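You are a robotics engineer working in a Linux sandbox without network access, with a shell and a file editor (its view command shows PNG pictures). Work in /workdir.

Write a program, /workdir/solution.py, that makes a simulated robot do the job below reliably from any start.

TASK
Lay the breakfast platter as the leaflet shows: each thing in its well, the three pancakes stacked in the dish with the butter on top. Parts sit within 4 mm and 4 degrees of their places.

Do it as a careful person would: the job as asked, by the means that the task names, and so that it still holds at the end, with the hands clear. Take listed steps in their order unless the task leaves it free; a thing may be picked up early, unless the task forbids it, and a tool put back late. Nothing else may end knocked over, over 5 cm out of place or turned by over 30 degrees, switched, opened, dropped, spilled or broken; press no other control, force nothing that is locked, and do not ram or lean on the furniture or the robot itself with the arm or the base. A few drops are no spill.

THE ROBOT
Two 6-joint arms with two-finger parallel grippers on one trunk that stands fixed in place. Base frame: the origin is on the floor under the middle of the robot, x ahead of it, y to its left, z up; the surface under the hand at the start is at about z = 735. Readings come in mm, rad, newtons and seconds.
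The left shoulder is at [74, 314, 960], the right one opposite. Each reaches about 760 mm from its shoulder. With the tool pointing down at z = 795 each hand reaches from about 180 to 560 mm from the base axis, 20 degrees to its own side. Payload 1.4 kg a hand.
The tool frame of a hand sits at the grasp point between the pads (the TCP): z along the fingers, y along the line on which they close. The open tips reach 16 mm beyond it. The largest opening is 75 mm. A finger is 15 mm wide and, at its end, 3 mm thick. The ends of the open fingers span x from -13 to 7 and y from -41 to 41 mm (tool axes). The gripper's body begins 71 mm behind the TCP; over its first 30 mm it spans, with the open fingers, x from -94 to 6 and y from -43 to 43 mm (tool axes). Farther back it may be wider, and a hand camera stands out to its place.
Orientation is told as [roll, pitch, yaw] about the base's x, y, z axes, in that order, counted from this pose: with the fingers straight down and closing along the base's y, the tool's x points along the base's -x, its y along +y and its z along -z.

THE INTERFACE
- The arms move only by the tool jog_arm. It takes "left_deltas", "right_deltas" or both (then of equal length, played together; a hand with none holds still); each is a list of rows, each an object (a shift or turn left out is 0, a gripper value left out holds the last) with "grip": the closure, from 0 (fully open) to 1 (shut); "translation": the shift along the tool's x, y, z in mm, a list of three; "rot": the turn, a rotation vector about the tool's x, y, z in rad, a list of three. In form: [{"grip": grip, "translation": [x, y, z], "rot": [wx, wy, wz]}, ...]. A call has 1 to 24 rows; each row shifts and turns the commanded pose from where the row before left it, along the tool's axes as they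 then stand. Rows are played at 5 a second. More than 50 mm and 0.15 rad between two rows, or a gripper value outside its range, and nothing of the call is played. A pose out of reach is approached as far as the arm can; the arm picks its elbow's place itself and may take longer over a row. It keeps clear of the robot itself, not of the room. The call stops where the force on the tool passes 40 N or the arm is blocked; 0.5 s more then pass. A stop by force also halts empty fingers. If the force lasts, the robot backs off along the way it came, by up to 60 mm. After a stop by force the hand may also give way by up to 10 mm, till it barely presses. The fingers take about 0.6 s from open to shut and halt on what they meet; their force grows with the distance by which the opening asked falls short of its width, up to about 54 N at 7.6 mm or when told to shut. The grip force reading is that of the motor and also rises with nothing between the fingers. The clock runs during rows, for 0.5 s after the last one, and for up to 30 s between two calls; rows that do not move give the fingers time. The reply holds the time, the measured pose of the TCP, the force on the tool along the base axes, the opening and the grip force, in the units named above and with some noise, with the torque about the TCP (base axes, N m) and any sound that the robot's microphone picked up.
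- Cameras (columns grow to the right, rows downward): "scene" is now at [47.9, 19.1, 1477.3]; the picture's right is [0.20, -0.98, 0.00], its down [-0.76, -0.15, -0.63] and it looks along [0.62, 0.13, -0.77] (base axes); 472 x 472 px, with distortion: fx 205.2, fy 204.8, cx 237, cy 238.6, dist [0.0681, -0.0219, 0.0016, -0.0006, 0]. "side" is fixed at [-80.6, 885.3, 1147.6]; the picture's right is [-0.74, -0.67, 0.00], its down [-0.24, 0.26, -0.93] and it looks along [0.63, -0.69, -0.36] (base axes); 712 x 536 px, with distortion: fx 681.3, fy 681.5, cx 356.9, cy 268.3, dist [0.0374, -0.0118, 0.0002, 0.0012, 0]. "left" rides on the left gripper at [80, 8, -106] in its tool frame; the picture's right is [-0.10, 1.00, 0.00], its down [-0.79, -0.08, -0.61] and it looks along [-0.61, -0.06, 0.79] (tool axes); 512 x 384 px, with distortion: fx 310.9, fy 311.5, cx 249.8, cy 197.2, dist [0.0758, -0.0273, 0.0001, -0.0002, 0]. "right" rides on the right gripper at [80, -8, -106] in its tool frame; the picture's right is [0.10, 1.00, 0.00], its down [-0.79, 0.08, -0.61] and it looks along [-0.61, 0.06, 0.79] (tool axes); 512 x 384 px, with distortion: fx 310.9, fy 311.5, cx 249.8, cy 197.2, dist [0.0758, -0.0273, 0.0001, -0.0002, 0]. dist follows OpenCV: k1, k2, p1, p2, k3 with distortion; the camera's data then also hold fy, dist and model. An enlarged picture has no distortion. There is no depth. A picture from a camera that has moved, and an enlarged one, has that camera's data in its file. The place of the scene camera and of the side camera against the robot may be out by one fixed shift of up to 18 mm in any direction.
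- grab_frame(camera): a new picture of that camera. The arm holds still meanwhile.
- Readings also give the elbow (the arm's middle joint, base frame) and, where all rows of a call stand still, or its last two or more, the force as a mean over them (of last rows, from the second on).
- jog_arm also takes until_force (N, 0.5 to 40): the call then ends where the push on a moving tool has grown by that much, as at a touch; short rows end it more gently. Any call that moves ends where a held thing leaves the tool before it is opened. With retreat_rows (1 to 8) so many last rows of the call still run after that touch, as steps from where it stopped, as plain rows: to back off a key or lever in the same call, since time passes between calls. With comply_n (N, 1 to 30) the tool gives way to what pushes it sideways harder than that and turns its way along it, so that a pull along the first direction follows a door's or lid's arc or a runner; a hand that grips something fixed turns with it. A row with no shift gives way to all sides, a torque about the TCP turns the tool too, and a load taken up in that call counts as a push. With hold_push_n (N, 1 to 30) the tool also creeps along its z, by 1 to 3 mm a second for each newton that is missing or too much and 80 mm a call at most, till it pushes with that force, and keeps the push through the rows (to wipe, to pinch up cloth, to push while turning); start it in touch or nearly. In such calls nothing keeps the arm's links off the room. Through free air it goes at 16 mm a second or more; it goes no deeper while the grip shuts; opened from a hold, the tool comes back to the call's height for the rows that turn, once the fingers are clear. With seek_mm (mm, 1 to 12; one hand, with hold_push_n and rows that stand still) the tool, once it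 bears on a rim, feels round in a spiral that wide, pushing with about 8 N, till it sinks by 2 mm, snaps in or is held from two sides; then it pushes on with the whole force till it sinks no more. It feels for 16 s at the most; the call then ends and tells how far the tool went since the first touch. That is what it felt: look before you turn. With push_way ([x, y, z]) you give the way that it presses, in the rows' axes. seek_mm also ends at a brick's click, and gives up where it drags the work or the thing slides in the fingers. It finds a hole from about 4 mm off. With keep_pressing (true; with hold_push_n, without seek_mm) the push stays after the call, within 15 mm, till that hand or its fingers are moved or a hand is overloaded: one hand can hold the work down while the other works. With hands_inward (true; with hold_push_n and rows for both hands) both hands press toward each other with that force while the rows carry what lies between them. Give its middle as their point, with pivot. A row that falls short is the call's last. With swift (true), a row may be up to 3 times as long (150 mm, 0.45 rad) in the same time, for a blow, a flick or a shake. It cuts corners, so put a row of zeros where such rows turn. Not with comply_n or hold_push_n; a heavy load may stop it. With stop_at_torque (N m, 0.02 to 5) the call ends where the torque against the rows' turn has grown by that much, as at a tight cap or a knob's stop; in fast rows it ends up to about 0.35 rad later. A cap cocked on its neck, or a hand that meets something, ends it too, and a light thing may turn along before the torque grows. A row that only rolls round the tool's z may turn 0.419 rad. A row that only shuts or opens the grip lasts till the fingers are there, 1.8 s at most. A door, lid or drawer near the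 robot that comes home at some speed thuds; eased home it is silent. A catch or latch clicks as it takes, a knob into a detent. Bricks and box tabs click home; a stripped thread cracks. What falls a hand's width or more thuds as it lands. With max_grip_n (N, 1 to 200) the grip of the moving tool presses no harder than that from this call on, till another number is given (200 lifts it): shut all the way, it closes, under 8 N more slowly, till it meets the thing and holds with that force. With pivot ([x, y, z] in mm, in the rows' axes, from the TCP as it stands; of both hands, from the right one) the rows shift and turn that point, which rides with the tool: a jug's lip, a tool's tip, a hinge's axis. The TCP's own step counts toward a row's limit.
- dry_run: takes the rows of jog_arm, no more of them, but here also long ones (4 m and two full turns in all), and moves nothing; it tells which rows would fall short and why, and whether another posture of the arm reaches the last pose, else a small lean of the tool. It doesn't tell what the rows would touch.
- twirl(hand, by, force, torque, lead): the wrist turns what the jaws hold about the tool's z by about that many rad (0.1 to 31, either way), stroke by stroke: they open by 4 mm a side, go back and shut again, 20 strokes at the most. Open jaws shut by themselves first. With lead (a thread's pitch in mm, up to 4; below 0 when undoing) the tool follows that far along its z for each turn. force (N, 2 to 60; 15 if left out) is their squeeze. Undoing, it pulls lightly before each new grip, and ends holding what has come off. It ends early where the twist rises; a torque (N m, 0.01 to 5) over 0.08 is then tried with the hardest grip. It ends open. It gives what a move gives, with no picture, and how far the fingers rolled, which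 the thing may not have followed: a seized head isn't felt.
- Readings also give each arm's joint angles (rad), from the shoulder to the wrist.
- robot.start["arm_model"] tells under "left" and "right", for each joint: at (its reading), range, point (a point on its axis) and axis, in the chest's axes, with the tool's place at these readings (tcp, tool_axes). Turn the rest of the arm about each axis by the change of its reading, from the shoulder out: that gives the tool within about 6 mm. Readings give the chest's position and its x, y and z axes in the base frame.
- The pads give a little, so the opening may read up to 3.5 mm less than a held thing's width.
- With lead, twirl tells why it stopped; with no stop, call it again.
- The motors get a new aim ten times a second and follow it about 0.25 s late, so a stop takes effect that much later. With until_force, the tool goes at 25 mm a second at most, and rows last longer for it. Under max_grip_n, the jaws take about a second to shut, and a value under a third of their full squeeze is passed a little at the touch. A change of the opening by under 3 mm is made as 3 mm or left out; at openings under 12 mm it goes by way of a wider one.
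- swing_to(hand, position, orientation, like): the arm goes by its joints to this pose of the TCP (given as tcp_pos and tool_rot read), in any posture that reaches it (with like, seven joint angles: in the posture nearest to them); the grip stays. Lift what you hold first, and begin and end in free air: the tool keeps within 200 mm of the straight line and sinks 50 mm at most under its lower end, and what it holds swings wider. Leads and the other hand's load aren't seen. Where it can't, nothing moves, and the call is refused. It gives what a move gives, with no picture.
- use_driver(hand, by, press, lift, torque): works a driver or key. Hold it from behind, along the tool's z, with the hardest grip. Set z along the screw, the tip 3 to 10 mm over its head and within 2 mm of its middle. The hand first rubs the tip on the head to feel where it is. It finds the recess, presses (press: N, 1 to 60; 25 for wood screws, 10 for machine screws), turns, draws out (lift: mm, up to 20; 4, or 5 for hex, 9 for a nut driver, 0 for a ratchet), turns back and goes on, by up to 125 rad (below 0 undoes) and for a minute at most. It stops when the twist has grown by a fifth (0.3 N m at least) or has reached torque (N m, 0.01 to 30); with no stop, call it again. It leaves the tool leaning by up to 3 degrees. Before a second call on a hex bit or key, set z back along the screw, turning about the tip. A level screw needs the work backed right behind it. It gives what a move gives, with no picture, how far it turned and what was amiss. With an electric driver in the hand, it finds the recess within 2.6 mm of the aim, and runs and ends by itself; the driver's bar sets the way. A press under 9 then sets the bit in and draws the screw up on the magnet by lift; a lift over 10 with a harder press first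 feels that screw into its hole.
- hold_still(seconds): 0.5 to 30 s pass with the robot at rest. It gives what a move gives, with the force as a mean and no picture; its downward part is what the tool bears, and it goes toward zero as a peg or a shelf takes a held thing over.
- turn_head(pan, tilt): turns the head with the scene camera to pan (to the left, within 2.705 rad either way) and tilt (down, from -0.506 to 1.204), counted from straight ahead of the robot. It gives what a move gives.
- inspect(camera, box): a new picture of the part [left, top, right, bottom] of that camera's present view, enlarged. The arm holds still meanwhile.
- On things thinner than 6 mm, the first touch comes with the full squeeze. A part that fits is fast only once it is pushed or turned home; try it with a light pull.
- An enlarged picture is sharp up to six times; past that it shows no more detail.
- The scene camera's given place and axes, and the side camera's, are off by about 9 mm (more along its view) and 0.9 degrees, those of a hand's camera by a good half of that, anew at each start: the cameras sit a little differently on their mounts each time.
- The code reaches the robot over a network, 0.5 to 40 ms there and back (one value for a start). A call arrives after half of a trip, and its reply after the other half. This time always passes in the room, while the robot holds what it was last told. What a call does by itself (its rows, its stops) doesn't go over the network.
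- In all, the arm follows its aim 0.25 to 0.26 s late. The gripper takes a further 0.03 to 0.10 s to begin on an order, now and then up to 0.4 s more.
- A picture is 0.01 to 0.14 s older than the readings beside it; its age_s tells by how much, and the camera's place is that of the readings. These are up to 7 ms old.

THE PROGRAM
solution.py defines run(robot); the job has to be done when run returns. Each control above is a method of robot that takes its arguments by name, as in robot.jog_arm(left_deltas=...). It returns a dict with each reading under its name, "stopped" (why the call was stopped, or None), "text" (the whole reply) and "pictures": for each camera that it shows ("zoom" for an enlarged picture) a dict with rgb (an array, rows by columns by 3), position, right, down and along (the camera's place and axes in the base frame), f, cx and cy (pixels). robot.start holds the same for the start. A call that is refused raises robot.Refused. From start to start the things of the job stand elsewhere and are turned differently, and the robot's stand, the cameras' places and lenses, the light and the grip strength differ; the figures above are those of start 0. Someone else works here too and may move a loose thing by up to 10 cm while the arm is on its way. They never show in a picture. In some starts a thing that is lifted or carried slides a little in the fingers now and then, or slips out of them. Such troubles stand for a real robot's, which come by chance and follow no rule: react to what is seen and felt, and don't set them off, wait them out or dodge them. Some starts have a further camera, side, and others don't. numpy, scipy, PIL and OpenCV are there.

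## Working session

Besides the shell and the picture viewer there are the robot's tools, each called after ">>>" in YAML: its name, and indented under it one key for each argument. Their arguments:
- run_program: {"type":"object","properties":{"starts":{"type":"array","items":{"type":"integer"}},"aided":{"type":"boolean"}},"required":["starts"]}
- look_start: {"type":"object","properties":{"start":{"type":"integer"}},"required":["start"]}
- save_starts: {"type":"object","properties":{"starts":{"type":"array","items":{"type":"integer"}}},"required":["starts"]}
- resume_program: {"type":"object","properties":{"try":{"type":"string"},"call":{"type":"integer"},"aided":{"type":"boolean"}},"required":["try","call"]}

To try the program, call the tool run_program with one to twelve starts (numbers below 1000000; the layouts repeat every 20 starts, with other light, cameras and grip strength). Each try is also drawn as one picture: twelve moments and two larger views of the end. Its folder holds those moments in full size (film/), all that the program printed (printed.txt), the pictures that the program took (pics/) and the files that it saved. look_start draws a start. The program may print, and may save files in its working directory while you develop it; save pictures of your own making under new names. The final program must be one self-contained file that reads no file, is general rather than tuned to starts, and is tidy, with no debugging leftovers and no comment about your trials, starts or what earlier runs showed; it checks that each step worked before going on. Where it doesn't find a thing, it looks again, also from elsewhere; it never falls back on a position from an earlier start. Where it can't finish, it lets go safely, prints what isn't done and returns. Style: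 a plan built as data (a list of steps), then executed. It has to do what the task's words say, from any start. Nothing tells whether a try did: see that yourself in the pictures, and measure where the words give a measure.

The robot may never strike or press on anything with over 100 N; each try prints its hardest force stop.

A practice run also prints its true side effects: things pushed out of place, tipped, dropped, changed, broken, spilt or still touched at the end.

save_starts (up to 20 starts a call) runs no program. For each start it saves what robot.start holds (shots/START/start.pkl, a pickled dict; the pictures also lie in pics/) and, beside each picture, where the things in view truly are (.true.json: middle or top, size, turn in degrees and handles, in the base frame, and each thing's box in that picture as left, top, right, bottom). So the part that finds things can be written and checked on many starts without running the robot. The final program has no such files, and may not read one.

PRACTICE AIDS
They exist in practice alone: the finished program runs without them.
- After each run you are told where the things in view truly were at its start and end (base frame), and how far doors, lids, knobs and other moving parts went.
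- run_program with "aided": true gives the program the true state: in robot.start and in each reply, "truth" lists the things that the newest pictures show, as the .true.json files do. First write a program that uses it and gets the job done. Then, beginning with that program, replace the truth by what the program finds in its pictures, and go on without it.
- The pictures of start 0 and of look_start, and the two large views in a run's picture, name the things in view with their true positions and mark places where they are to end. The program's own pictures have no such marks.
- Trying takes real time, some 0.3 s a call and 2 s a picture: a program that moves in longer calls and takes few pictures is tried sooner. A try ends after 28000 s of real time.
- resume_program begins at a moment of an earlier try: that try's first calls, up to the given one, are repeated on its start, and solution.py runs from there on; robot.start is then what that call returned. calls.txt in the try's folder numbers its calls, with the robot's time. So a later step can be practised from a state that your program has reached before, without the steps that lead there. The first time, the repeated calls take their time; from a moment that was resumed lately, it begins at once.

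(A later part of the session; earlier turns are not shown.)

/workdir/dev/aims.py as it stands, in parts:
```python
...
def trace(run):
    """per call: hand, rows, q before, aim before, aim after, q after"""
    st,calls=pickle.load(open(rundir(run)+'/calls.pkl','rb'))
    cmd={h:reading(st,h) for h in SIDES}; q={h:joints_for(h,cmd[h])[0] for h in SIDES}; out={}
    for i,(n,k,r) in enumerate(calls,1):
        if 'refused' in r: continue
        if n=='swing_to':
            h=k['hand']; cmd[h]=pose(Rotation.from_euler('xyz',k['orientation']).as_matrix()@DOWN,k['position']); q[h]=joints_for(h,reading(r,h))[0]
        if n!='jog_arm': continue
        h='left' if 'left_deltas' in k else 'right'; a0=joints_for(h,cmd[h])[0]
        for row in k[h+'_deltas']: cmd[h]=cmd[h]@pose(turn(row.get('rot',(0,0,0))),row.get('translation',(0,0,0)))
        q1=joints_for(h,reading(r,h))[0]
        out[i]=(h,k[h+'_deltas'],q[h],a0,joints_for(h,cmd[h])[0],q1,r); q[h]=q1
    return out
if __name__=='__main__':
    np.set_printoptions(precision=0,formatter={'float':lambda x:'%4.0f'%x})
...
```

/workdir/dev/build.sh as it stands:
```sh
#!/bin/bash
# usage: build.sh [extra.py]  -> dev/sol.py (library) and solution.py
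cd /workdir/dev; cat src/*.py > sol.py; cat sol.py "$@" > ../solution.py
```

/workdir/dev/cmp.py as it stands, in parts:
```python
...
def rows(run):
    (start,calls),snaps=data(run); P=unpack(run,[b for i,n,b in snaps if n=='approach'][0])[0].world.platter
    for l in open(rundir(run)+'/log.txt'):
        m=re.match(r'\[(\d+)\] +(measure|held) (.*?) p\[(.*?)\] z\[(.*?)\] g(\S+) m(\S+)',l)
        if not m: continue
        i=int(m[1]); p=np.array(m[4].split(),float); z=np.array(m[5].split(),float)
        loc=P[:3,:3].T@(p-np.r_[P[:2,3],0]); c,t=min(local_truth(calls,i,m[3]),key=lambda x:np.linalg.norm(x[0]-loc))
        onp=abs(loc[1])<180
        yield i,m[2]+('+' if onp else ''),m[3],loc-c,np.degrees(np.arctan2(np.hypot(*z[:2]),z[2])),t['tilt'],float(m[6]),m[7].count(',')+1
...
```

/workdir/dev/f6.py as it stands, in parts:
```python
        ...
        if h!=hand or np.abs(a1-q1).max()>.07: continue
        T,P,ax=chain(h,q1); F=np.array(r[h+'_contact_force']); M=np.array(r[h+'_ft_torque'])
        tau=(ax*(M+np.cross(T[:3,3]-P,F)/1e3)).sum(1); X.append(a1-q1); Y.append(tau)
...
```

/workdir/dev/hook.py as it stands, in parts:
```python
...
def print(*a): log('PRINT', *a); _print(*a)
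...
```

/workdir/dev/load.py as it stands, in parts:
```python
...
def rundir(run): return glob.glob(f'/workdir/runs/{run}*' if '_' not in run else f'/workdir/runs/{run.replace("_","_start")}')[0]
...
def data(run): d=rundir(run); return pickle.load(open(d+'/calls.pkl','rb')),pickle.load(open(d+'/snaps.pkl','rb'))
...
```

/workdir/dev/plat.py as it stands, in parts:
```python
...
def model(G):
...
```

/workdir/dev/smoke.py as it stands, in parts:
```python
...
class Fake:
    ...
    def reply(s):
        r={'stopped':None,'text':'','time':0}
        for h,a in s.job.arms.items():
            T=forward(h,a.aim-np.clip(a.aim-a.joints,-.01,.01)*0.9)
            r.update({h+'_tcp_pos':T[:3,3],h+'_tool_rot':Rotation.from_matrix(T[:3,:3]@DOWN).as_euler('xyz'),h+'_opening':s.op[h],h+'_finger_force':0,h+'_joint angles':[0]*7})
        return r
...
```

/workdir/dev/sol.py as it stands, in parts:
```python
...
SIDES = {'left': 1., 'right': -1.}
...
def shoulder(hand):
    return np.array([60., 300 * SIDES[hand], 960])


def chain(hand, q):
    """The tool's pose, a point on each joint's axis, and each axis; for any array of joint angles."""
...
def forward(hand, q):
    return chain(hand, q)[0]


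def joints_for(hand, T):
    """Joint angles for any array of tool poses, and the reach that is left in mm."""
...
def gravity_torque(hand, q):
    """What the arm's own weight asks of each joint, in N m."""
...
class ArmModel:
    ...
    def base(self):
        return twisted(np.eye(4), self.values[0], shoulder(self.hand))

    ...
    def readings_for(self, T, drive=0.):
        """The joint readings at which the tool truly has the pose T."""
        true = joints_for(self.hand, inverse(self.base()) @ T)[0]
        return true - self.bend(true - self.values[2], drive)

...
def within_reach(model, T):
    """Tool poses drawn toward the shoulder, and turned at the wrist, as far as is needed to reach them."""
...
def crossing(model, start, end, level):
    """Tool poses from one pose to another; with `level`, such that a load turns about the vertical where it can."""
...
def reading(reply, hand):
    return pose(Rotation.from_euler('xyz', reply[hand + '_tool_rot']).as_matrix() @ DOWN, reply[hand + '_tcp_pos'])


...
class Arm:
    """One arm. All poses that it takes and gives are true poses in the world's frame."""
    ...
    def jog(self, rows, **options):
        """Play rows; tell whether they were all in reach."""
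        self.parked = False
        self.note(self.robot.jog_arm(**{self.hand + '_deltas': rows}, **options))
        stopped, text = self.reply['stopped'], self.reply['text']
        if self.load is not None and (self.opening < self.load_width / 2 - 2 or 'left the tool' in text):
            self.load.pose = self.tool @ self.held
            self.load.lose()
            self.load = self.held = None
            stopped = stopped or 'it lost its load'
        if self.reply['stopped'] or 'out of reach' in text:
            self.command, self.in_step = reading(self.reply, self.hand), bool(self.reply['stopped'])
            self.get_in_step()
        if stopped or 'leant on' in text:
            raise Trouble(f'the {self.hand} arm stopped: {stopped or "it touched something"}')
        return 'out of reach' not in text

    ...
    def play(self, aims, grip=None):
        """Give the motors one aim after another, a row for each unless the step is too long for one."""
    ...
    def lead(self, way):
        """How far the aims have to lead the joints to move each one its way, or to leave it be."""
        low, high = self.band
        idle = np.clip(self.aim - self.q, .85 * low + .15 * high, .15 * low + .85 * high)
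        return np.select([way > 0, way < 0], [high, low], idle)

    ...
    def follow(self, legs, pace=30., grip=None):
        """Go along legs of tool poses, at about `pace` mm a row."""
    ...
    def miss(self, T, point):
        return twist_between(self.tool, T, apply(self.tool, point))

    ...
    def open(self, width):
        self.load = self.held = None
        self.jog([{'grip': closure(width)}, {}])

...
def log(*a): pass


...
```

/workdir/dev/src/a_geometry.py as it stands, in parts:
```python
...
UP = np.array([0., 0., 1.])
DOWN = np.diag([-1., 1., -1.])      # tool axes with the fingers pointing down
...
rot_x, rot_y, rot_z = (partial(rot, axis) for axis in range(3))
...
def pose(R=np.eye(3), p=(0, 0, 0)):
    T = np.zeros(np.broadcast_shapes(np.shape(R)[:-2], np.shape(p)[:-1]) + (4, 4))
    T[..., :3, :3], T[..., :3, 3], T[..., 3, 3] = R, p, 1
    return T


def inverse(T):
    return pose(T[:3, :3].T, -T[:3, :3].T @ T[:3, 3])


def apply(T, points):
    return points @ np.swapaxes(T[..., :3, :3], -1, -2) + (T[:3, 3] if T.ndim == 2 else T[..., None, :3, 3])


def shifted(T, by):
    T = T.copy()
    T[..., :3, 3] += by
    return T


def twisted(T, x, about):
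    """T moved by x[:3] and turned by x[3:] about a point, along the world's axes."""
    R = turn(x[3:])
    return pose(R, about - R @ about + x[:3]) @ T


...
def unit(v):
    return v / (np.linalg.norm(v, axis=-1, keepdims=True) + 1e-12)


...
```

```bash
cd /workdir/dev; for a in "1 313 324" "1 343 354" "1 424 434" "1 565 576" "18 440 449" "3 290 299"; do set -- $a; echo "-- $a"; python aims.py 019_$1 $2 $3; done
```

```text
-- 1 313 324
313  5 cmdlead [ -18   52  -39  -32   25   -8] dq [ -10   40  -18  -14   15   -0] lead [  -8   12  -21  -19   10   -8]
315  3 cmdlead [   7   18   14  -21  -20   -8] dq [   6   -0   15   -5   -4    1] lead [   1   19   -1  -17  -16   -9]
316  3 cmdlead [  -1   25   -4  -23  -20   -9] dq [   0    6    1   -1    0   -0] lead [  -1   19   -5  -22  -20   -9]
317  3 cmdlead [ -12  -33   -5  -29  -16   -9] dq [  -6   -2    0   -9   -5   -2] lead [  -6  -31   -5  -20  -12   -7]
318  3 cmdlead [  -5  -38   -5   26  -12   -7] dq [   0   -1    0   18   -1    1] lead [  -5  -37   -6    8  -10   -8]
319  3 cmdlead [  -5  -43  -24  -33  -10   -8] dq [  -1   -1   -1  -10    0    0] lead [  -4  -43  -23  -23  -10   -8]
320  3 cmdlead [   5  -49  -22  -26  -10   -8] dq [   5   -6   -2  -10    1   -0] lead [   0  -43  -19  -17  -12   -8]
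321  4 cmdlead [ -10   26    2   21  -12   -8] dq [  -4   10    2   10    0    1] lead [  -6   16    0   11  -12   -8]
322  3 cmdlead [  -4  -49   -4    7  -12   -8] dq [  -1   -3   -0   -1   -2   -0] lead [  -4  -46   -4    7   -9   -8]
323  3 cmdlead [   4   31    7  -40   18   -8] dq [   3   18   -3  -11    4   -1] lead [   1   13   10  -28   14   -7]
324  3 cmdlead [   0   18   -4  -20    4   -7] dq [  -1    2   -2    0   -2   -0] lead [   2   16   -3  -20    6   -7]
-- 1 343 354
343  9 cmdlead [  16  151 -220  123   54  -30] dq [   6  131 -205  119   46  -19] lead [  10   20  -14    3    8  -11]
345  3 cmdlead [  16   31   21   -0  -38   26] dq [   9   13    7   -1  -23   11] lead [   7   18   14    1  -14   15]
346  3 cmdlead [ -13  -42    9    5   19   10] dq [  -8   -3   -0    3   10   -1] lead [  -5  -39   10    3    9   12]
347  3 cmdlead [  -7  -45    9   -1   12   11] dq [   0   -2    3   -1    5    0] lead [  -7  -44    6    0    8   11]
348  3 cmdlead [  -9  -46    6  -21    3   11] dq [  -0    3   -5    3    1    2] lead [  -9  -49   12  -24    3    9]
349  3 cmdlead [ -11  -55    9  -21    3    9] dq [  -5   -4    3   -2   -2    0] lead [  -7  -51    7  -19    4    9]
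350  3 cmdlead [  14  -41    7  -28  -23    9] dq [   6    1   -1   -8  -11   -1] lead [   7  -42    8  -20  -12   10]
351  3 cmdlead [  10  -42    8   10   -9   10] dq [   0   -1    2    1   -0    0] lead [   9  -41    6    9   -9   10]
352  3 cmdlead [  11  -41    6   16   -9   10] dq [   6   -2    3    3    2    1] lead [   5  -39    3   14  -10    9]
353  4 cmdlead [ -12   28   21  -38   16    9] dq [  -6   -0   21   -9    4    2] lead [  -7   28   -0  -29   12    7]
354  3 cmdlead [  -7   20   17  -43   12    7] dq [  -1   -2    3   -3   -2    1] lead [  -6   21   14  -39   15    6]
-- 1 424 434
424  6 cmdlead [  -1   59    5  -54   -9  -12] dq [  -1   38   -1  -33    1   -0] lead [  -0   21    7  -21   -9  -11]
426  3 cmdlead [  -0   36   13  -25   17   -9] dq [  -2   14    1   -8    4    0] lead [   2   22   13  -18   13  -10]
427  3 cmdlead [   5   25   17   31   18   -9] dq [   2   -1   13   10    5   -0] lead [   3   27    4   20   12   -9]
428  3 cmdlead [   5   26    0  -30    8   -9] dq [   1    3   -1   -6   -2   -1] lead [   4   23    1  -24   10   -8]
429  3 cmdlead [   7   -1  -24  -30    8   -8] dq [   1   -1   -5  -15    2    2] lead [   6   -1  -19  -15    6  -10]
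430  3 cmdlead [   8   -7  -15   38    6   -9] dq [   1   -0    1   23    0   -1] lead [   7   -6  -16   15    6   -9]
431  3 cmdlead [   9  -12  -21  -26    6   -9] dq [   2   -1  -10   -8   -1   -1] lead [   7  -10  -11  -18    7   -8]
432  4 cmdlead [ -13   35   15   20   15   -8] dq [ -10   21   -3    6    1   -2] lead [  -3   14   18   14   14   -6]
433  3 cmdlead [  16  -26  -16   21   18   -6] dq [   6   -2  -16   11    5    1] lead [  10  -24    0   10   13   -7]
434  3 cmdlead [  14   25   39  -35  -22   -7] dq [   1   14   -0   -9   -9    1] lead [  13   11   39  -26  -14   -8]
-- 1 565 576
565  6 cmdlead [ -14   64   30  -95    5  -26] dq [  -5   37   19  -75   -0  -11] lead [  -9   27   11  -21    5  -16]
567  3 cmdlead [ -12   39   20  -22  -25   19] dq [  -3   12    5   -4  -17    6] lead [  -9   27   14  -18   -8   12]
568  3 cmdlead [ -11   28   11   21   21    8] dq [  -1   -2   15   -0    5    1] lead [ -11   30   -4   22   16    6]
569  3 cmdlead [ -12   -6   -4  -21   24    6] dq [  -5    1   -5    2    7    1] lead [  -8   -7    1  -24   17    6]
570  3 cmdlead [   4  -14  -11  -31  -14    6] dq [   5   -3    5  -12   -3   -0] lead [  -0  -11  -17  -19  -11    6]
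571  3 cmdlead [   3  -15  -14   24  -16    6] dq [   1    1   -4   14   -4    1] lead [   2  -16   -9   11  -12    5]
572  3 cmdlead [   6  -23  -21  -27   -7    5] dq [   0   -1  -17   -3    0   -1] lead [   6  -22   -4  -24   -7    6]
573  4 cmdlead [  11   25   18   18   -7    6] dq [   1    2    3   11   -1   -1] lead [  10   23   15    7   -6    6]
574  3 cmdlead [  14   31   17  -37   -6    6] dq [   7    3   13  -23   -0    0] lead [   7   28    5  -13   -6    6]
575  3 cmdlead [  -6   35    9  -19   24    6] dq [  -5    4   -1   -1    4    1] lead [  -0   31    9  -19   20    5]
576  3 cmdlead [  -0   32    7  -17   20    5] dq [   0    0   -0    0    0    0] lead [  -1   32    8  -17   19    4]
-- 18 440 449
440  6 cmdlead [  -7   53   38  -82   24   11] dq [  -2   10   73 -100    8    1] lead [  -5   43  -35   18   16   11]
442  3 cmdlead [ -16   51  -32   11   11   11] dq [  -8   11    1   -0    0    2] lead [  -8   40  -33   11   11    8]
443  3 cmdlead [   2   -5  -37    5  -15    8] dq [   2   -1   -1   -1   -3    0] lead [   0   -4  -35    6  -12    8]
444  3 cmdlead [   4  -11  -70    1  -19  -10] dq [   2    4  -12    2   -8   -1] lead [   2  -14  -58   -1  -12   -9]
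445  3 cmdlead [   3  -20  -54   33   -7  -19] dq [   0   -4    2    3   -2   -3] lead [   3  -17  -55   30   -5  -16]
446  3 cmdlead [   2   -8  -54   34   20  -10] dq [   0    2   -6    5    4   -2] lead [   2  -10  -48   28   17   -9]
447  3 cmdlead [   2   44  -48   23   21   -9] dq [   0   14  -15    4    5   -0] lead [   2   30  -32   19   17   -9]
448  3 cmdlead [   6  -21  -35   38   12   -9] dq [   1   -2   -4   20    0    0] lead [   5  -19  -31   18   11   -9]
449  3 cmdlead [   7  -15  -35  -26   11   -9] dq [   2    1   -6  -30    1    2] lead [   5  -15  -29    4   10  -11]
-- 3 290 299
290  7 cmdlead [ -20  -31   42 -122  -41   -5] dq [ -10    1   63 -116  -23    3] lead [ -10  -32  -21   -6  -18   -8]
292  4 cmdlead [   3   38  -19   -3  -21   28] dq [   5    0   30  -21   -6   15] lead [  -2   38  -49   18  -15   13]
293  4 cmdlead [ -15  -30  -52    7    8    8] dq [  -6   -4   -1    1    3   -0] lead [  -9  -26  -50    6    6    8]
294  3 cmdlead [   1  -32  -52    6    4    8] dq [   4  -19   15  -19    0    1] lead [  -4  -13  -66   25    4    7]
295  4 cmdlead [ -13   65  -46   16   10  -25] dq [  -4   18    4   -5    1   -7] lead [  -9   48  -50   21    9  -19]
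296  4 cmdlead [  -8  -21  -53   34    7  -13] dq [  -1   -4   -0    2   -0   -1] lead [  -7  -17  -53   32    7  -13]
297  3 cmdlead [   0  -25  -69   43  -19  -13] dq [   3    0   -4    8   -2   -1] lead [  -3  -25  -64   35  -17  -12]
298  3 cmdlead [  -4  -33  -66   40  -14  -12] dq [  -2   -3  -11   15   -2   -1] lead [  -2  -29  -55   25  -13  -11]
299  4 cmdlead [  -1   44  -52  -21  -13  -11] dq [   1    6   -1  -26   -1    1] lead [  -2   38  -51    5  -12  -12]
```

```bash
cd /workdir/dev; python - <<'E'
from aims import *
np.set_printoptions(precision=3)
for run,a,b in (('019_18',440,449),('019_3',286,299)):
    t=trace(run)
    for i in range(a,b+1):
        if i in t:
            h,rows,q0,a0,a1,q1,r=t[i]; ja=np.array(r[h+'_joint angles'])
            print(i,'aim',a1[1:4],'q',q1[1:4],'read',ja[[1,3,4]],'spare %.1f %.1f'%(joints_for(h,forward(h,a1))[1],joints_for(h,forward(h,q1))[1]),r[h+'_contact_force'],r['text'][:60].replace('\n',' ') if 'reach' in r['text'] else '')
# lead of J3 against its angle, in all calls
import collections
B=collections.defaultdict(list)
for run in ('019_1','019_18','019_2','019_3'):
    for i,(h,rows,q0,a0,a1,q1,r) in trace(run).items():
        B[round(q1[2]*10)/10 if q1[2]<1 else round(q1[2]*2)/2].append(np.r_[(a1-q1)*1e3,joints_for(h,forward(h,q1))[1]])
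np.set_printoptions(precision=0)
for k in sorted(B): v=np.array(B[k]); print(k,len(v),'spare %.0f'%v[:,6].mean(),'lo',np.percentile(v[:,:6],8,0),'hi',np.percentile(v[:,:6],92,0))
E
```

```text
440 aim [1.213 0.757 0.969] q [1.17  0.792 0.951] read [1.171 0.791 0.953] spare 17.1 19.5 [0.2, 0.7, 2.0] 
442 aim [1.221 0.76  0.963] q [1.181 0.793 0.951] read [1.183 0.791 0.953] spare 17.3 19.6 [-1.7, -2.1, 1.8] 
443 aim [1.176 0.756 0.956] q [1.18  0.791 0.95 ] read [1.182 0.787 0.953] spare 17.1 19.5 [-1.6, -2.9, -0.4] 
444 aim [1.17  0.722 0.951] q [1.184 0.779 0.952] read [1.182 0.785 0.946] spare 14.9 18.6 [-2.4, -2.0, -1.6] 
445 aim [1.164 0.726 0.985] q [1.18  0.781 0.955] read [1.182 0.78  0.956] spare 15.1 18.8 [-1.5, -2.1, -1.7] 
446 aim [1.173 0.727 0.989] q [1.182 0.775 0.961] read [1.18  0.778 0.958] spare 15.2 18.3 [1.7, 1.5, -1.8] 
447 aim [1.227 0.727 0.984] q [1.196 0.759 0.964] read [1.197 0.759 0.965] spare 15.2 17.3 [-6.7, -9.1, 1.7] 
448 aim [1.175 0.724 1.002] q [1.195 0.756 0.985] read [1.196 0.754 0.984] spare 15.0 17.0 [-1.6, -2.6, -1.0] 
449 aim [1.18  0.72  0.959] q [1.195 0.75  0.955] read [1.194 0.752 0.951] spare 14.8 16.6 [4.6, 5.2, -2.2] 
286 aim [0.754 1.536 0.229] q [0.792 1.56  0.211] read [0.794 1.557 0.213] spare 104.5 108.3 [0.6, 0.8, -3.8] 
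287 aim [1.32  0.485 0.721] q [1.283 0.544 0.723] read [1.285 0.541 0.724] spare 3.9 6.0 [-7.9, -5.7, -0.9] 
288 aim [1.32  0.485 0.721] q [1.283 0.544 0.72 ] read [1.285 0.541 0.723] spare 3.9 6.0 [-7.6, -5.4, -0.4] 
290 aim [1.253 0.586 0.598] q [1.285 0.607 0.603] read [1.283 0.613 0.6  ] spare 7.7 8.7 [10.1, 8.2, -1.2] 
292 aim [1.323 0.589 0.6  ] q [1.285 0.638 0.582] read [1.286 0.635 0.583] spare 7.8 10.2 [0.7, 0.2, 1.9] 
293 aim [1.255 0.586 0.589] q [1.281 0.637 0.583] read [1.281 0.635 0.585] spare 7.7 10.1 [7.1, 5.3, -3.5] 
294 aim [1.249 0.585 0.589] q [1.262 0.651 0.564] read [1.26  0.654 0.562] spare 7.7 10.9 [7.5, 6.4, -3.1] 
295 aim [1.327 0.605 0.581] q [1.279 0.656 0.559] read [1.281 0.653 0.56 ] spare 8.6 11.1 [-4.6, -2.0, 1.8] 
296 aim [1.258 0.603 0.593] q [1.275 0.656 0.561] read [1.276 0.653 0.564] spare 8.5 11.1 [-1.8, -0.6, -3.3] 
297 aim [1.25  0.587 0.604] q [1.275 0.651 0.569] read [1.276 0.651 0.569] spare 7.7 10.9 [-0.8, -0.9, -3.2] 
298 aim [1.243 0.585 0.609] q [1.272 0.64  0.584] read [1.274 0.635 0.586] spare 7.7 10.3 [-0.8, -1.3, -3.0] 
299 aim [1.316 0.588 0.563] q [1.278 0.639 0.558] read [1.279 0.635 0.56 ] spare 7.8 10.2 [-2.9, -1.6, -0.4] 
0.5 19 spare 5 lo [ -9. -52. -55. -10. -24.  -7.] hi [10. 37. 26. 41. 20. 11.]
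0.6 12 spare 9 lo [ -70.  -44. -319.  -29.  -15.  -11.] hi [  2. 238.   7. 384.  55. 603.]
0.7 89 spare 15 lo [ -9. -51. -53. -44. -14. -11.] hi [ 8. 40. 41. 28. 22. 12.]
0.8 66 spare 20 lo [ -60.  -36. -517.  -20.  -20.  -19.] hi [  5. 290.   3. 511.  44. 586.]
0.9 44 spare 28 lo [ -9. -32. -29. -22. -12. -12.] hi [ 7. 31. 13. 21. 15. 12.]
1.0 581 spare 47 lo [-10. -39. -49. -21. -16. -13.] hi [ 7. 37. 16. 26. 16. 15.]
1.5 737 spare 102 lo [ -9. -35. -31. -20. -20. -20.] hi [ 9. 32. 19. 22. 19. 26.]
2.0 599 spare 191 lo [ -9. -32. -26. -31. -18. -19.] hi [16. 26. 19. 19. 21. 27.]
2.5 330 spare 292 lo [ -9. -21. -25. -23. -16. -17.] hi [11. 24. 16. 27. 23. 23.]
3.0 13 spare 371 lo [  2. -25. -25.  -6. -13.  -3.] hi [12.  6.  6. 39. 14. -1.]
```

```bash
cd /workdir/dev; grep -l -i -E "dither|wiggle" *.py; cat > fr.py <<'E'
from aims import *
def samples(run):
    """free-air calls: hand, q, gravity, dq, cmdlead, lead, rows"""
    out=[]; bad=False
    downs={int(l[1:l.index(']')]) for l in open(rundir(run)+'/log.txt') if '] down' in l or '] pick' in l}
    for i,(h,rows,q0,a0,a1,q1,r) in trace(run).items():
        if 'out of reach' in r['text'] or r['stopped']: bad=True
        if bad or any(i+k in downs for k in (-2,-1,0,1,2)) or 'translation' not in rows[0]: continue
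        out.append((i,h,q1,gravity_torque(h,q1),q1-q0,a1-q0,a1-q1,len(rows),a1-a0))
    return out
if __name__=='__main__':
  np.set_printoptions(precision=1)
  for run in ('019_1','019_18','019_2','019_3'):
    S=samples(run)
    for h in SIDES:
        s=[x for x in S if x[1]==h and x[7]<=4]
        for j in range(6):
            g=np.array([x[3][j] for x in s]); dq=np.array([x[4][j] for x in s]); lead=np.array([x[6][j] for x in s])*1e3; da=np.array([x[8][j] for x in s])
            m=(abs(dq)>.004)&(dq*da>0); w=np.sign(dq[m]); 
            if m.sum()<6: continue
            A=np.c_[np.ones(m.sum()),w]; c=np.linalg.lstsq(A,lead[m],rcond=None)[0]
            A2=np.c_[g[m],w,w*abs(g[m])]; c2=np.linalg.lstsq(A2,lead[m],rcond=None)[0]
            print(run,h[0],j+1,'n',m.sum(),'g %.1f..%.1f'%(g[m].min(),g[m].max()),'centre,half',c,'sd %.1f'%np.std(A@c-lead[m]),'| g,w,w|g|',c2,'sd %.1f'%np.std(A2@c2-lead[m]))
E
python fr.py
```

```text
exp7.py
019_1 l 1 n 25 g 0.0..0.0 centre,half [-1.2  5.8] sd 3.4 | g,w,w|g| [0.  5.8 0. ] sd 3.4
019_1 l 2 n 24 g 3.9..12.2 centre,half [-6.2 23.5] sd 6.9 | g,w,w|g| [-1.1  3.1  2.8] sd 5.7
019_1 l 3 n 20 g 2.9..5.3 centre,half [3.9 9.5] sd 6.1 | g,w,w|g| [ 1.1 23.3 -3.5] sd 5.7
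019_1 l 4 n 38 g -0.2..0.7 centre,half [-6.9 10.7] sd 9.3 | g,w,w|g| [-35.8  12.1 -18.9] sd 8.3
019_1 l 5 n 27 g -0.1..0.2 centre,half [-0.3 13.6] sd 4.4 | g,w,w|g| [-25.2  13.3   8.5] sd 3.7
019_1 l 6 n 12 g -0.0..0.0 centre,half [ 1.9 15.1] sd 4.1 | g,w,w|g| [-108.9   12.9  264.8] sd 2.9
019_1 r 1 n 24 g 0.0..0.0 centre,half [0.1 5.5] sd 4.0 | g,w,w|g| [0.  5.5 0. ] sd 4.0
019_1 r 2 n 28 g 4.5..12.8 centre,half [-5.5 24.2] sd 8.3 | g,w,w|g| [-0.5  8.2  1.8] sd 6.8
019_1 r 3 n 25 g 3.0..5.3 centre,half [-9.4 12.3] sd 9.1 | g,w,w|g| [-2.   6.3  1.2] sd 9.1
019_1 r 4 n 43 g 0.1..0.6 centre,half [ 2.6 14.7] sd 10.1 | g,w,w|g| [ 5.9  9.2 15.3] sd 9.9
019_1 r 5 n 28 g -0.2..0.1 centre,half [-0.5 12.9] sd 3.7 | g,w,w|g| [-9.3 11.1 44. ] sd 3.3
019_1 r 6 n 7 g -0.0..0.0 centre,half [-6.6 17.3] sd 3.1 | g,w,w|g| [-3746.6     4.2  8220. ] sd 2.6
019_18 l 1 n 16 g 0.0..0.0 centre,half [-0.3  6.2] sd 1.8 | g,w,w|g| [0.  6.2 0. ] sd 1.8
019_18 l 2 n 21 g 4.6..11.7 centre,half [-7.5 24. ] sd 11.1 | g,w,w|g| [-1.   5.7  2.3] sd 9.3
019_18 l 3 n 14 g 2.8..4.8 centre,half [1.2 8.6] sd 11.7 | g,w,w|g| [  0.2 -19.7   6.9] sd 10.9
019_18 l 4 n 26 g -0.1..0.2 centre,half [-8.5 12.3] sd 9.3 | g,w,w|g| [-139.7   12.3    4.9] sd 6.3
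019_18 l 5 n 14 g -0.1..0.1 centre,half [ 0.3 13.8] sd 2.9 | g,w,w|g| [-33.8  13.   15.4] sd 1.9
019_18 l 6 n 6 g -0.0..0.0 centre,half [-6.4 10.9] sd 2.4 | g,w,w|g| [ 502.8    9.6 1222.2] sd 2.8
019_18 r 1 n 32 g 0.0..0.0 centre,half [0.6 3.9] sd 3.9 | g,w,w|g| [0.  3.9 0. ] sd 3.9
019_18 r 2 n 40 g 4.0..12.6 centre,half [-6.2 29. ] sd 8.7 | g,w,w|g| [-0.6  2.1  2.7] sd 5.0
019_18 r 3 n 29 g 2.3..5.2 centre,half [-15.8  11.1] sd 9.4 | g,w,w|g| [-3.8 12.3 -0.5] sd 8.6
019_18 r 4 n 50 g -0.2..0.9 centre,half [ 8.9 10.8] sd 6.2 | g,w,w|g| [19.8  7.1 11.6] sd 7.0
019_18 r 5 n 41 g -0.2..0.1 centre,half [-1.4 14.8] sd 4.1 | g,w,w|g| [-37.2  14.1  18.4] sd 3.2
019_18 r 6 n 7 g -0.0..0.0 centre,half [-2.3 14.1] sd 2.3 | g,w,w|g| [  856.8    14.2 -1201.4] sd 2.1
019_2 l 1 n 68 g 0.0..0.0 centre,half [-0.2  5.1] sd 2.7 | g,w,w|g| [0.  5.1 0. ] sd 2.7
019_2 l 2 n 60 g 3.9..12.7 centre,half [ 3.7 24.3] sd 6.9 | g,w,w|g| [0.4 8.  1.9] sd 5.0
019_2 l 3 n 35 g 1.7..5.1 centre,half [-10.7   8.3] sd 9.5 | g,w,w|g| [-2.7 12.2 -0.9] sd 8.9
019_2 l 4 n 95 g -0.5..0.7 centre,half [ 3.2 11.3] sd 8.2 | g,w,w|g| [ 5.   8.3 11. ] sd 8.0
019_2 l 5 n 65 g -0.2..0.2 centre,half [ 0.7 12.6] sd 4.4 | g,w,w|g| [-25.9  11.6  14.1] sd 3.8
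019_2 l 6 n 29 g -0.0..0.0 centre,half [-0.9 10.8] sd 4.0 | g,w,w|g| [  63.1   11.8 -299.9] sd 4.0
019_2 r 1 n 25 g 0.0..0.0 centre,half [-0.9  5.1] sd 2.7 | g,w,w|g| [0.  5.2 0. ] sd 2.7
019_2 r 2 n 20 g 3.7..13.0 centre,half [-2.5 26.6] sd 8.4 | g,w,w|g| [-0.4  9.8  1.8] sd 5.8
019_2 r 3 n 16 g 2.9..5.4 centre,half [-8.1  7.1] sd 8.9 | g,w,w|g| [-1.9 30.4 -4.9] sd 7.4
019_2 r 4 n 33 g -0.1..0.6 centre,half [-2.7 11.8] sd 7.6 | g,w,w|g| [-10.8  14.5  -7.2] sd 6.6
019_2 r 5 n 25 g -0.2..0.3 centre,half [-0.8 13.2] sd 3.4 | g,w,w|g| [-13.5  12.   12.9] sd 3.0
019_3 l 1 n 18 g 0.0..0.0 centre,half [-2.9  6.3] sd 2.0 | g,w,w|g| [0. 6. 0.] sd 2.0
019_3 l 2 n 27 g 5.8..12.6 centre,half [-3.3 24.6] sd 6.1 | g,w,w|g| [-0.5  5.8  2. ] sd 4.2
019_3 l 3 n 20 g 2.6..5.3 centre,half [5.4 5.8] sd 7.0 | g,w,w|g| [ 1.3 15.8 -2.4] sd 6.6
019_3 l 4 n 31 g -0.3..0.7 centre,half [-4.5 12.1] sd 5.9 | g,w,w|g| [-15.   13.4  -0.1] sd 4.7
019_3 l 5 n 25 g -0.1..0.3 centre,half [ 0.9 15.2] sd 2.8 | g,w,w|g| [-12.2  14.4  12.4] sd 2.4
019_3 l 6 n 10 g -0.0..0.0 centre,half [-1.  14.3] sd 3.1 | g,w,w|g| [-201.9   15.4 -418.5] sd 3.1
019_3 r 1 n 11 g 0.0..0.0 centre,half [-2.9  3. ] sd 3.7 | g,w,w|g| [0.  3.3 0. ] sd 3.7
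019_3 r 2 n 18 g 8.1..13.4 centre,half [ 1.1 28. ] sd 7.7 | g,w,w|g| [ 0.2 25.7  0.2] sd 7.5
019_3 r 3 n 12 g 3.5..5.6 centre,half [-30.5  17.6] sd 20.1 | g,w,w|g| [ -6.7  89.7 -14.2] sd 16.5
019_3 r 4 n 22 g -0.2..0.8 centre,half [12.5  9.7] sd 10.1 | g,w,w|g| [9.7 5.  7.5] sd 12.2
019_3 r 5 n 13 g -0.3..0.1 centre,half [-1.1 11.6] sd 4.4 | g,w,w|g| [-22.8   9.   18.9] sd 2.1
```

```bash
cd /workdir/dev; cat > fr2.py <<'E'
from fr import *
from scipy.optimize import least_squares
np.set_printoptions(precision=1)
for run in sys.argv[1:]:
    S=samples(run); st=data(run)[0][0]
    for h in SIDES:
        s=[x for x in S if x[1]==h]
        q=np.array([x[2] for x in s]); g=np.array([x[3] for x in s]); dq=np.array([x[4] for x in s]); a=q+np.array([x[6] for x in s]); da=np.array([x[8] for x in s]); n=np.array([x[7] for x in s])
        m=(abs(dq)>.004)&(dq*da>0)&(n<=4)[:,None]; w=np.sign(dq); C=forward(h,a); C0=reading(st,h)
        def res(p,use=True):
            E=twisted(np.eye(4),np.r_[p[:3],p[3:6]/1e3]*use,C0[:3,3]); lead=(joints_for(h,E@C)[0]-q)*1e3
            pred=w*(p[6:12]+np.r_[0,p[12:14],0,0,0]*abs(g))+np.r_[0,p[14:17],0,0]*g
            return (lead-pred)
        out=[]
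        for use in (False,True):
            f=least_squares(lambda p:np.r_[res(p,use)[m],p[:3]*.1,p[12:]*.3],np.zeros(17),loss='soft_l1',f_scale=3); r=res(f.x,use)
            out.append(np.array([np.std(r[m[:,j],j]) for j in range(6)]))
        print(run,h[0],'sd',*out,'E',f.x[:6],'start rot',np.array(st[h+'_tool_rot'])*1e3,'f0',f.x[6:12],'f1',f.x[12:14],'g',f.x[14:17])
E
python fr2.py 019_1 019_18 019_2 019_3
```

```text
019_1 l sd [3.4 5.7 5.9 8.5 4.4 4.2] [3.4 5.2 5.7 8.6 3.7 4.1] E [ 0.2 -0.6 -0.4  3.3  4.8 -1. ] start rot [  5.  -9. -10.] f0 [ 6.1  0.6 15.1 10.  13.7 14.5] f1 [ 3.2 -1.2] g [ -0.8   0.4 -12.2]
019_1 r sd [ 4.   7.   9.1 10.2  3.7  4.8] [ 4.   6.8  8.1 10.2  3.7  4.2] E [-0.8 -0.1 -0.8 -0.1 -1.  -1.2] start rot [14. -2. 11.] f0 [ 6.1 10.5  4.4 16.1 12.5 13.2] f1 [1.7 1.3] g [ -0.9  -0.2 -11.5]
019_18 l sd [ 1.8  9.4 11.   6.5  2.9  4.2] [2.  7.1 9.6 5.7 2.1 2.6] E [ 1.3 -0.8 -0.1  2.3  4.6  5.2] start rot [  5. -10. -16.] f0 [ 5.8  1.8  0.7 12.  14.4 11.3] f1 [2.7 1.9] g [ -0.3  -1.  -72.2]
019_18 r sd [3.9 5.1 8.6 7.2 4.1 2.6] [2.8 4.3 7.1 6.2 4.  2.5] E [-1.2 -0.6 -1.4 -2.6 -0.9  0.3] start rot [ 7.  2. 11.] f0 [ 3.7  4.3 14.   9.9 14.1 12.1] f1 [ 2.6 -1.2] g [-0.9 -1.2 -0.5]
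019_2 l sd [2.7 5.  9.1 8.2 4.4 4. ] [2.3 4.7 7.5 7.8 4.2 4.1] E [-2.   0.4  0.  -1.4 -1.1  0.7] start rot [15. -5. 14.] f0 [ 5.6  6.5 11.3 11.4 12.6 11.3] f1 [ 2.  -0.7] g [-0.4  0.1 -6. ]
019_2 r sd [2.7 5.9 7.4 7.  3.4 4. ] [2.6 4.5 7.2 6.9 3.2 3.7] E [-1.1  0.   1.9  1.3 -5.3 -0.2] start rot [ 0.  0. 17.] f0 [ 5.7  6.7 27.4 13.  13.1  7.5] f1 [ 2.1 -4.5] g [ -1.5  -0.3 -11.9]
019_3 l sd [2.  4.2 6.6 5.  2.8 3.1] [1.9 4.1 6.3 4.5 3.  3. ] E [ 0.2 -0.8  1.   0.5  2.6 -2. ] start rot [21. -2. 16.] f0 [ 6.3  4.  17.1 12.4 15.  14.2] f1 [ 2.2 -2.6] g [ -0.6   1.1 -14.8]
019_3 r sd [ 3.7  7.7 18.  12.6  4.4  2.3] [4.7 3.6 7.4 7.4 4.4 4.8] E [-1.8 -0.4 -0.4 -0.5 -3.3  4.6] start rot [-18.  -9. -18.] f0 [ 3.3 17.2  7.6  8.  11.1 16.4] f1 [ 0.9 -0.4] g [ -1.5   3.4 -21.3]
```

```bash
cd /workdir/dev; cat > fr3.py <<'E'
from fr import *
im=np.full((900,1400,3),255,np.uint8)
cols={'019_1':(255,0,0),'019_18':(0,150,0),'019_2':(0,0,255),'019_3':(200,0,200)}
for run in cols:
    for x in samples(run):
        i,h,q,g,dq,cl,lead,n,da=x; sp=joints_for(h,forward(h,q))[1]
        for k,j in enumerate((1,2,3)):
            if abs(dq[j])>.004 and (dq[j]*da[j]>0):
                for col0,xx in ((0,np.sqrt(sp)*35),):
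                    p=(int((n>4)*700+xx),int(150+300*k-lead[j]*2000))
                    if dq[j]>0: cv2.circle(im,p,3,cols[run],-1)
                    else: cv2.drawMarker(im,p,cols[run],cv2.MARKER_TILTED_CROSS,6)
for k in range(3):
    for d in (-50,0,50): cv2.line(im,(0,150+300*k-2*d),(1400,150+300*k-2*d),(180,180,180),1)
for o in (0,700):
  for sp in (10,25,50,100,200,300): cv2.putText(im,str(sp),(o+int(np.sqrt(sp)*35),890),0,.5,(0,0,0))
cv2.imwrite('/workdir/pics/fr3.png',im[...,::-1])
E
python fr3.py
```

```text
(no output)
```

View /workdir/pics/fr3.png

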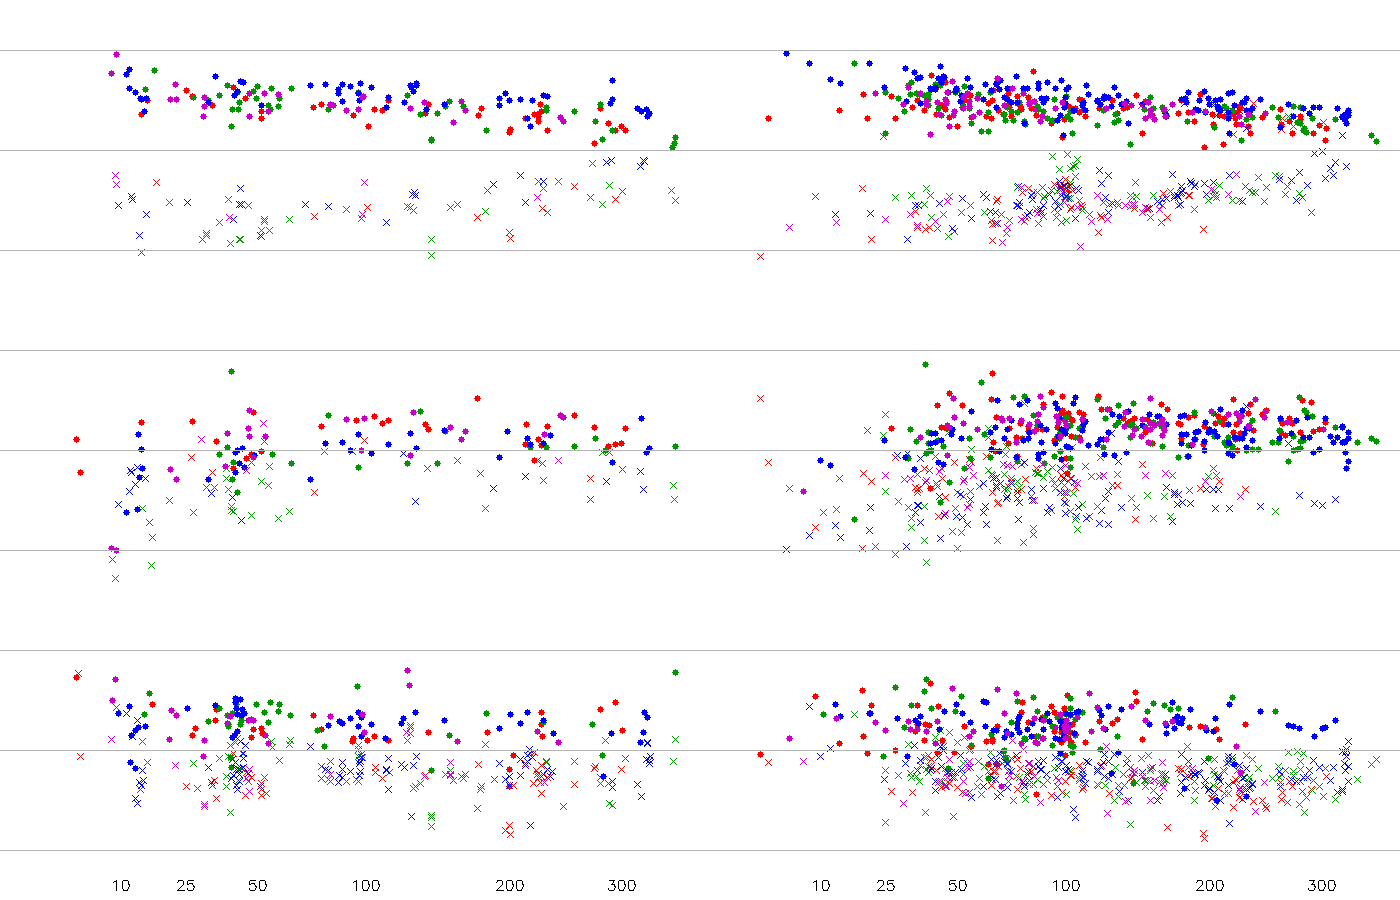

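```bash
cd /workdir/dev; cat exp7.py | head -50; ls ../runs; python - <<'E'
from aims import *
t=trace('019_1'); print(t[317][6]['text'][:1500])
E
```

```text
import pickle
def run(robot):
    rng = np.random.default_rng(0); OUT = []
    arms = {h: Arm(robot, h) for h in SIDES}
    for h, a in arms.items():
        a.follow([crossing(a.model, a.tool, pose(rot_z(.9 * SIDES[h]) @ DOWN, (220, 540 * SIDES[h], 980)), False)])
    for h, T0 in (('left', pose(rot_z(-.5) @ DOWN, (350, 80, 865))), ('right', pose(rot_z(.7) @ rot_y(-.45) @ DOWN, (470, -20, 880)))):
        a = arms[h]; d = FRICTION
        a.follow([crossing(a.model, a.tool, T0, False)])
        for rep in range(5):
            for name in ('dither', 'joint', 'wrist', 'cart'):
                T = twisted(T0, np.r_[rng.normal(0, 10, 3), rng.normal(0, .05, 3)], T0[:3, 3])
                a.follow([np.array([a.tool, shifted(T, 25 * UP)]), np.array([shifted(T, 25 * UP), shifted(T, 3 * UP)])], 10)
                errs = [twist_between(a.tool, T, T[:3, 3])]; bias = np.zeros(6); t0 = a.reply['time']
                for it in range(4 if name == 'dither' else 10):
                    _, P, A = chain(h, a.q); J = np.c_[np.cross(A, a.tool[:3, 3] - P), A].T
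                    e = np.linalg.solve(J, errs[-1]); lead = a.aim - a.q
                    if name == 'dither':
                        if it: bias += .6 * e
                        t = a.q + e + bias
                        a.play([t + d * x * (-1) ** i for i, x in enumerate(np.linspace(2.6, 1.1, 9))] + [t])
                    elif name == 'cart':
                        a.play([a.aim + e * (1 if it % 1 == 0 else 0)])
                    else:
                        if name == 'wrist':
                            W = 1 / np.array([.3, .3, 1., DEG, DEG, DEG]); S = 1 / np.array([.004, .003, .003, .012, .012, .02])
                            e = np.linalg.lstsq(np.vstack([J * W[:, None], np.diag(S)]), np.r_[errs[-1] * W, np.zeros(6)], rcond=None)[0]
                        s = np.sign(e); move = np.abs(e) > (.0008, .002, .002, .0015, .002, .006)
                        lead = np.where(move, s * np.maximum(lead * s, .6 * d) + .8 * e, .7 * lead)
                        a.play([a.q + lead])
                    errs.append(twist_between(a.tool, T, T[:3, 3]))
                OUT.append(dict(h=h, tag=name, errs=np.array(errs), t=a.reply['time'] - t0))
        a.follow([crossing(a.model, a.tool, pose(rot_z(.9 * SIDES[h]) @ DOWN, (220, 540 * SIDES[h], 980)), False)])
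    pickle.dump(OUT, open('out.pkl', 'wb'))
002_start0
003_start0
004_start14
005_start17
006_start3
007_start20
007_start24
007_start25
007_start27
008_start21
008_start22
008_start23
008_start26
008_start28
008_start29
008_start30
008_start31
009_start32
009_start33
009_start34
009_start35
009_start36
009_start37
009_start38
009_start39
010_start1
011_start1
012_start1
013_start1
013_start2
013_start3
014_start1
014_start2
015_start1
015_start2
016_start1
017_start1
017_start18
017_start2
017_start3
018_start1
018_start2
019_start1
019_start18
019_start2
019_start3
time: 558.6
left_tcp_pos: [220.6, 537.5, 990.2]
left_tool_rot: [-0.009, -0.028, 0.887]
left_contact_force: [3.2, 2.9, 1.1]
left_mean force: [2.13, 2.8, 1.07]
left_ft_torque: [0.08, 0.05, 0.08]
left_opening: 74.5
left_finger_force: 0.0
left_joint angles: [-0.97, 0.199, 0.0, 1.562, 1.354, 1.56, -0.084]
left_elbow: [100.9, 359.0, 1219.0]
right_tcp_pos: [488.8, -17.9, 791.9]
right_tool_rot: [-0.008, -0.344, 0.831]
right_contact_force: [4.8, 2.5, -2.7]
right_mean force: [3.2, 2.43, -1.96]
right_ft_torque: [-0.05, 0.07, 0.0]
right_opening: 41.2
right_finger_force: 28.0
right_joint angles: [0.578, 0.953, 0.0, 1.182, 0.674, 1.494, -0.237]
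right_elbow: [257.1, -171.9, 1113.0]
right joints allow a turn about the tool's z of: [2.269, -1.745]
chest position: [0.1, 0.1, 960.0]
chest axes: [[1.0, 0.0, 0.0], [0.0, 1.0, 0.0], [0.0, 0.0, 1.0]]
head pan, tilt: [0.0, 1.052]
```

```bash
cd /workdir/dev; cat > exp9.py <<'E'


import pickle, itertools
def half(h, q): return np.array([.006, .005 + .0023 * abs(gravity_torque(h, q)[1]), .014, .015, .014, .014])
def run_up(h, q, point, height, least):
    tool, pivots, axes = chain(h, q); J = np.cross(axes, apply(tool, point) - pivots).T
    down = np.linalg.solve(np.vstack([J, axes.T]), np.r_[-UP, 0, 0, 0]); best = None
    for a, b in itertools.product((1, -1), repeat=2):
        r = np.zeros(6); r[[0, 2, 5]] = least[[0, 2, 5]] * (a, b, 1)
        r[[1, 3, 4]] = np.linalg.solve(J[:, [1, 3, 4]], -height * UP - J @ r)
        score = (np.abs(r) / least)[[1, 3, 4]].min() + .1 * np.sign(r[2] * down[2])
        if best is None or score > best[0]: best = (score, r)
    on = np.zeros(6); on[[1, 3, 4]] = np.linalg.solve(J[:, [1, 3, 4]], -UP)
    return best[1], on
def run(robot):
    rng = np.random.default_rng(0); OUT = []; P = np.array([0, 0, 25.])
    arms = {h: Arm(robot, h) for h in SIDES}
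    park = lambda h, a: a.follow([crossing(a.model, a.tool, pose(rot_z(.9 * SIDES[h]) @ DOWN, (220, 540 * SIDES[h], 980)), False)])
    for h, a in arms.items(): park(h, a)
    for h, T0 in (('left', pose(rot_z(-.5) @ DOWN, (350, 80, 880))), ('left', pose(rot_z(-.5) @ DOWN, (480, 70, 880))), ('right', pose(rot_z(.7) @ rot_y(-.45) @ DOWN, (500, 0, 890))), ('right', pose(rot_z(.7) @ rot_y(-.45) @ DOWN, (550, 55, 890)))):
        a = arms[h]
        a.follow([crossing(a.model, a.tool, within_reach(a.model, T0), False)])
        for rep in range(2):
            for scale, n in ((1, 3), (1, 6), (1.8, 3), (1.8, 6)):
                T = twisted(T0, np.r_[rng.normal(0, 4, 3), rng.normal(0, .03, 3)], T0[:3, 3]); 
                while joints_for(h, inverse(a.model.base()) @ T)[1] < 10: T = shifted(T, unit(shoulder(h) - T[:3, 3]) * (1, 1, 0))
                a.follow([np.array([a.tool, shifted(T, 25 * UP)]), np.array([shifted(T, 25 * UP), shifted(T, 3 * UP)])], 10)
                errs = [a.miss(T, P)]; t0 = a.reply['time']; centre = a.band.mean(0)
                r, on = run_up(h, a.q, P, 7 * scale, scale * np.array([.005, .008, .008, .01, .01, .012])); w = np.sign(r); lead = centre + w * half(h, a.q)
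                for it in range(7):
                    goal = a.model.readings_for(T); extra = 8 * (it in (4, 6))
                    back = goal - r + lead - 2.3 * w * half(h, goal)
                    aims = [back, back] + [goal - r * s + lead for s in np.linspace(1, 0, n + 1)]
                    if extra: aims += [goal + on * z + lead for z in np.linspace(0, extra, 5)[1:]]
                    a.play(aims + [aims[-1]])
                    errs.append(a.miss(shifted(T, -extra * UP), P))
                    if not extra: lead = a.aim - a.q
                OUT.append(dict(h=h, tag=(scale, n), errs=np.array(errs), r=r, on=on, spare=joints_for(h, reading(a.reply, h))[1], t=a.reply['time'] - t0))
        if T0[0, 3] in (480, 550): park(h, a)
    pickle.dump(OUT, open('out.pkl', 'wb'))
E
bash build.sh exp9.py
```

```text
(no output)
```

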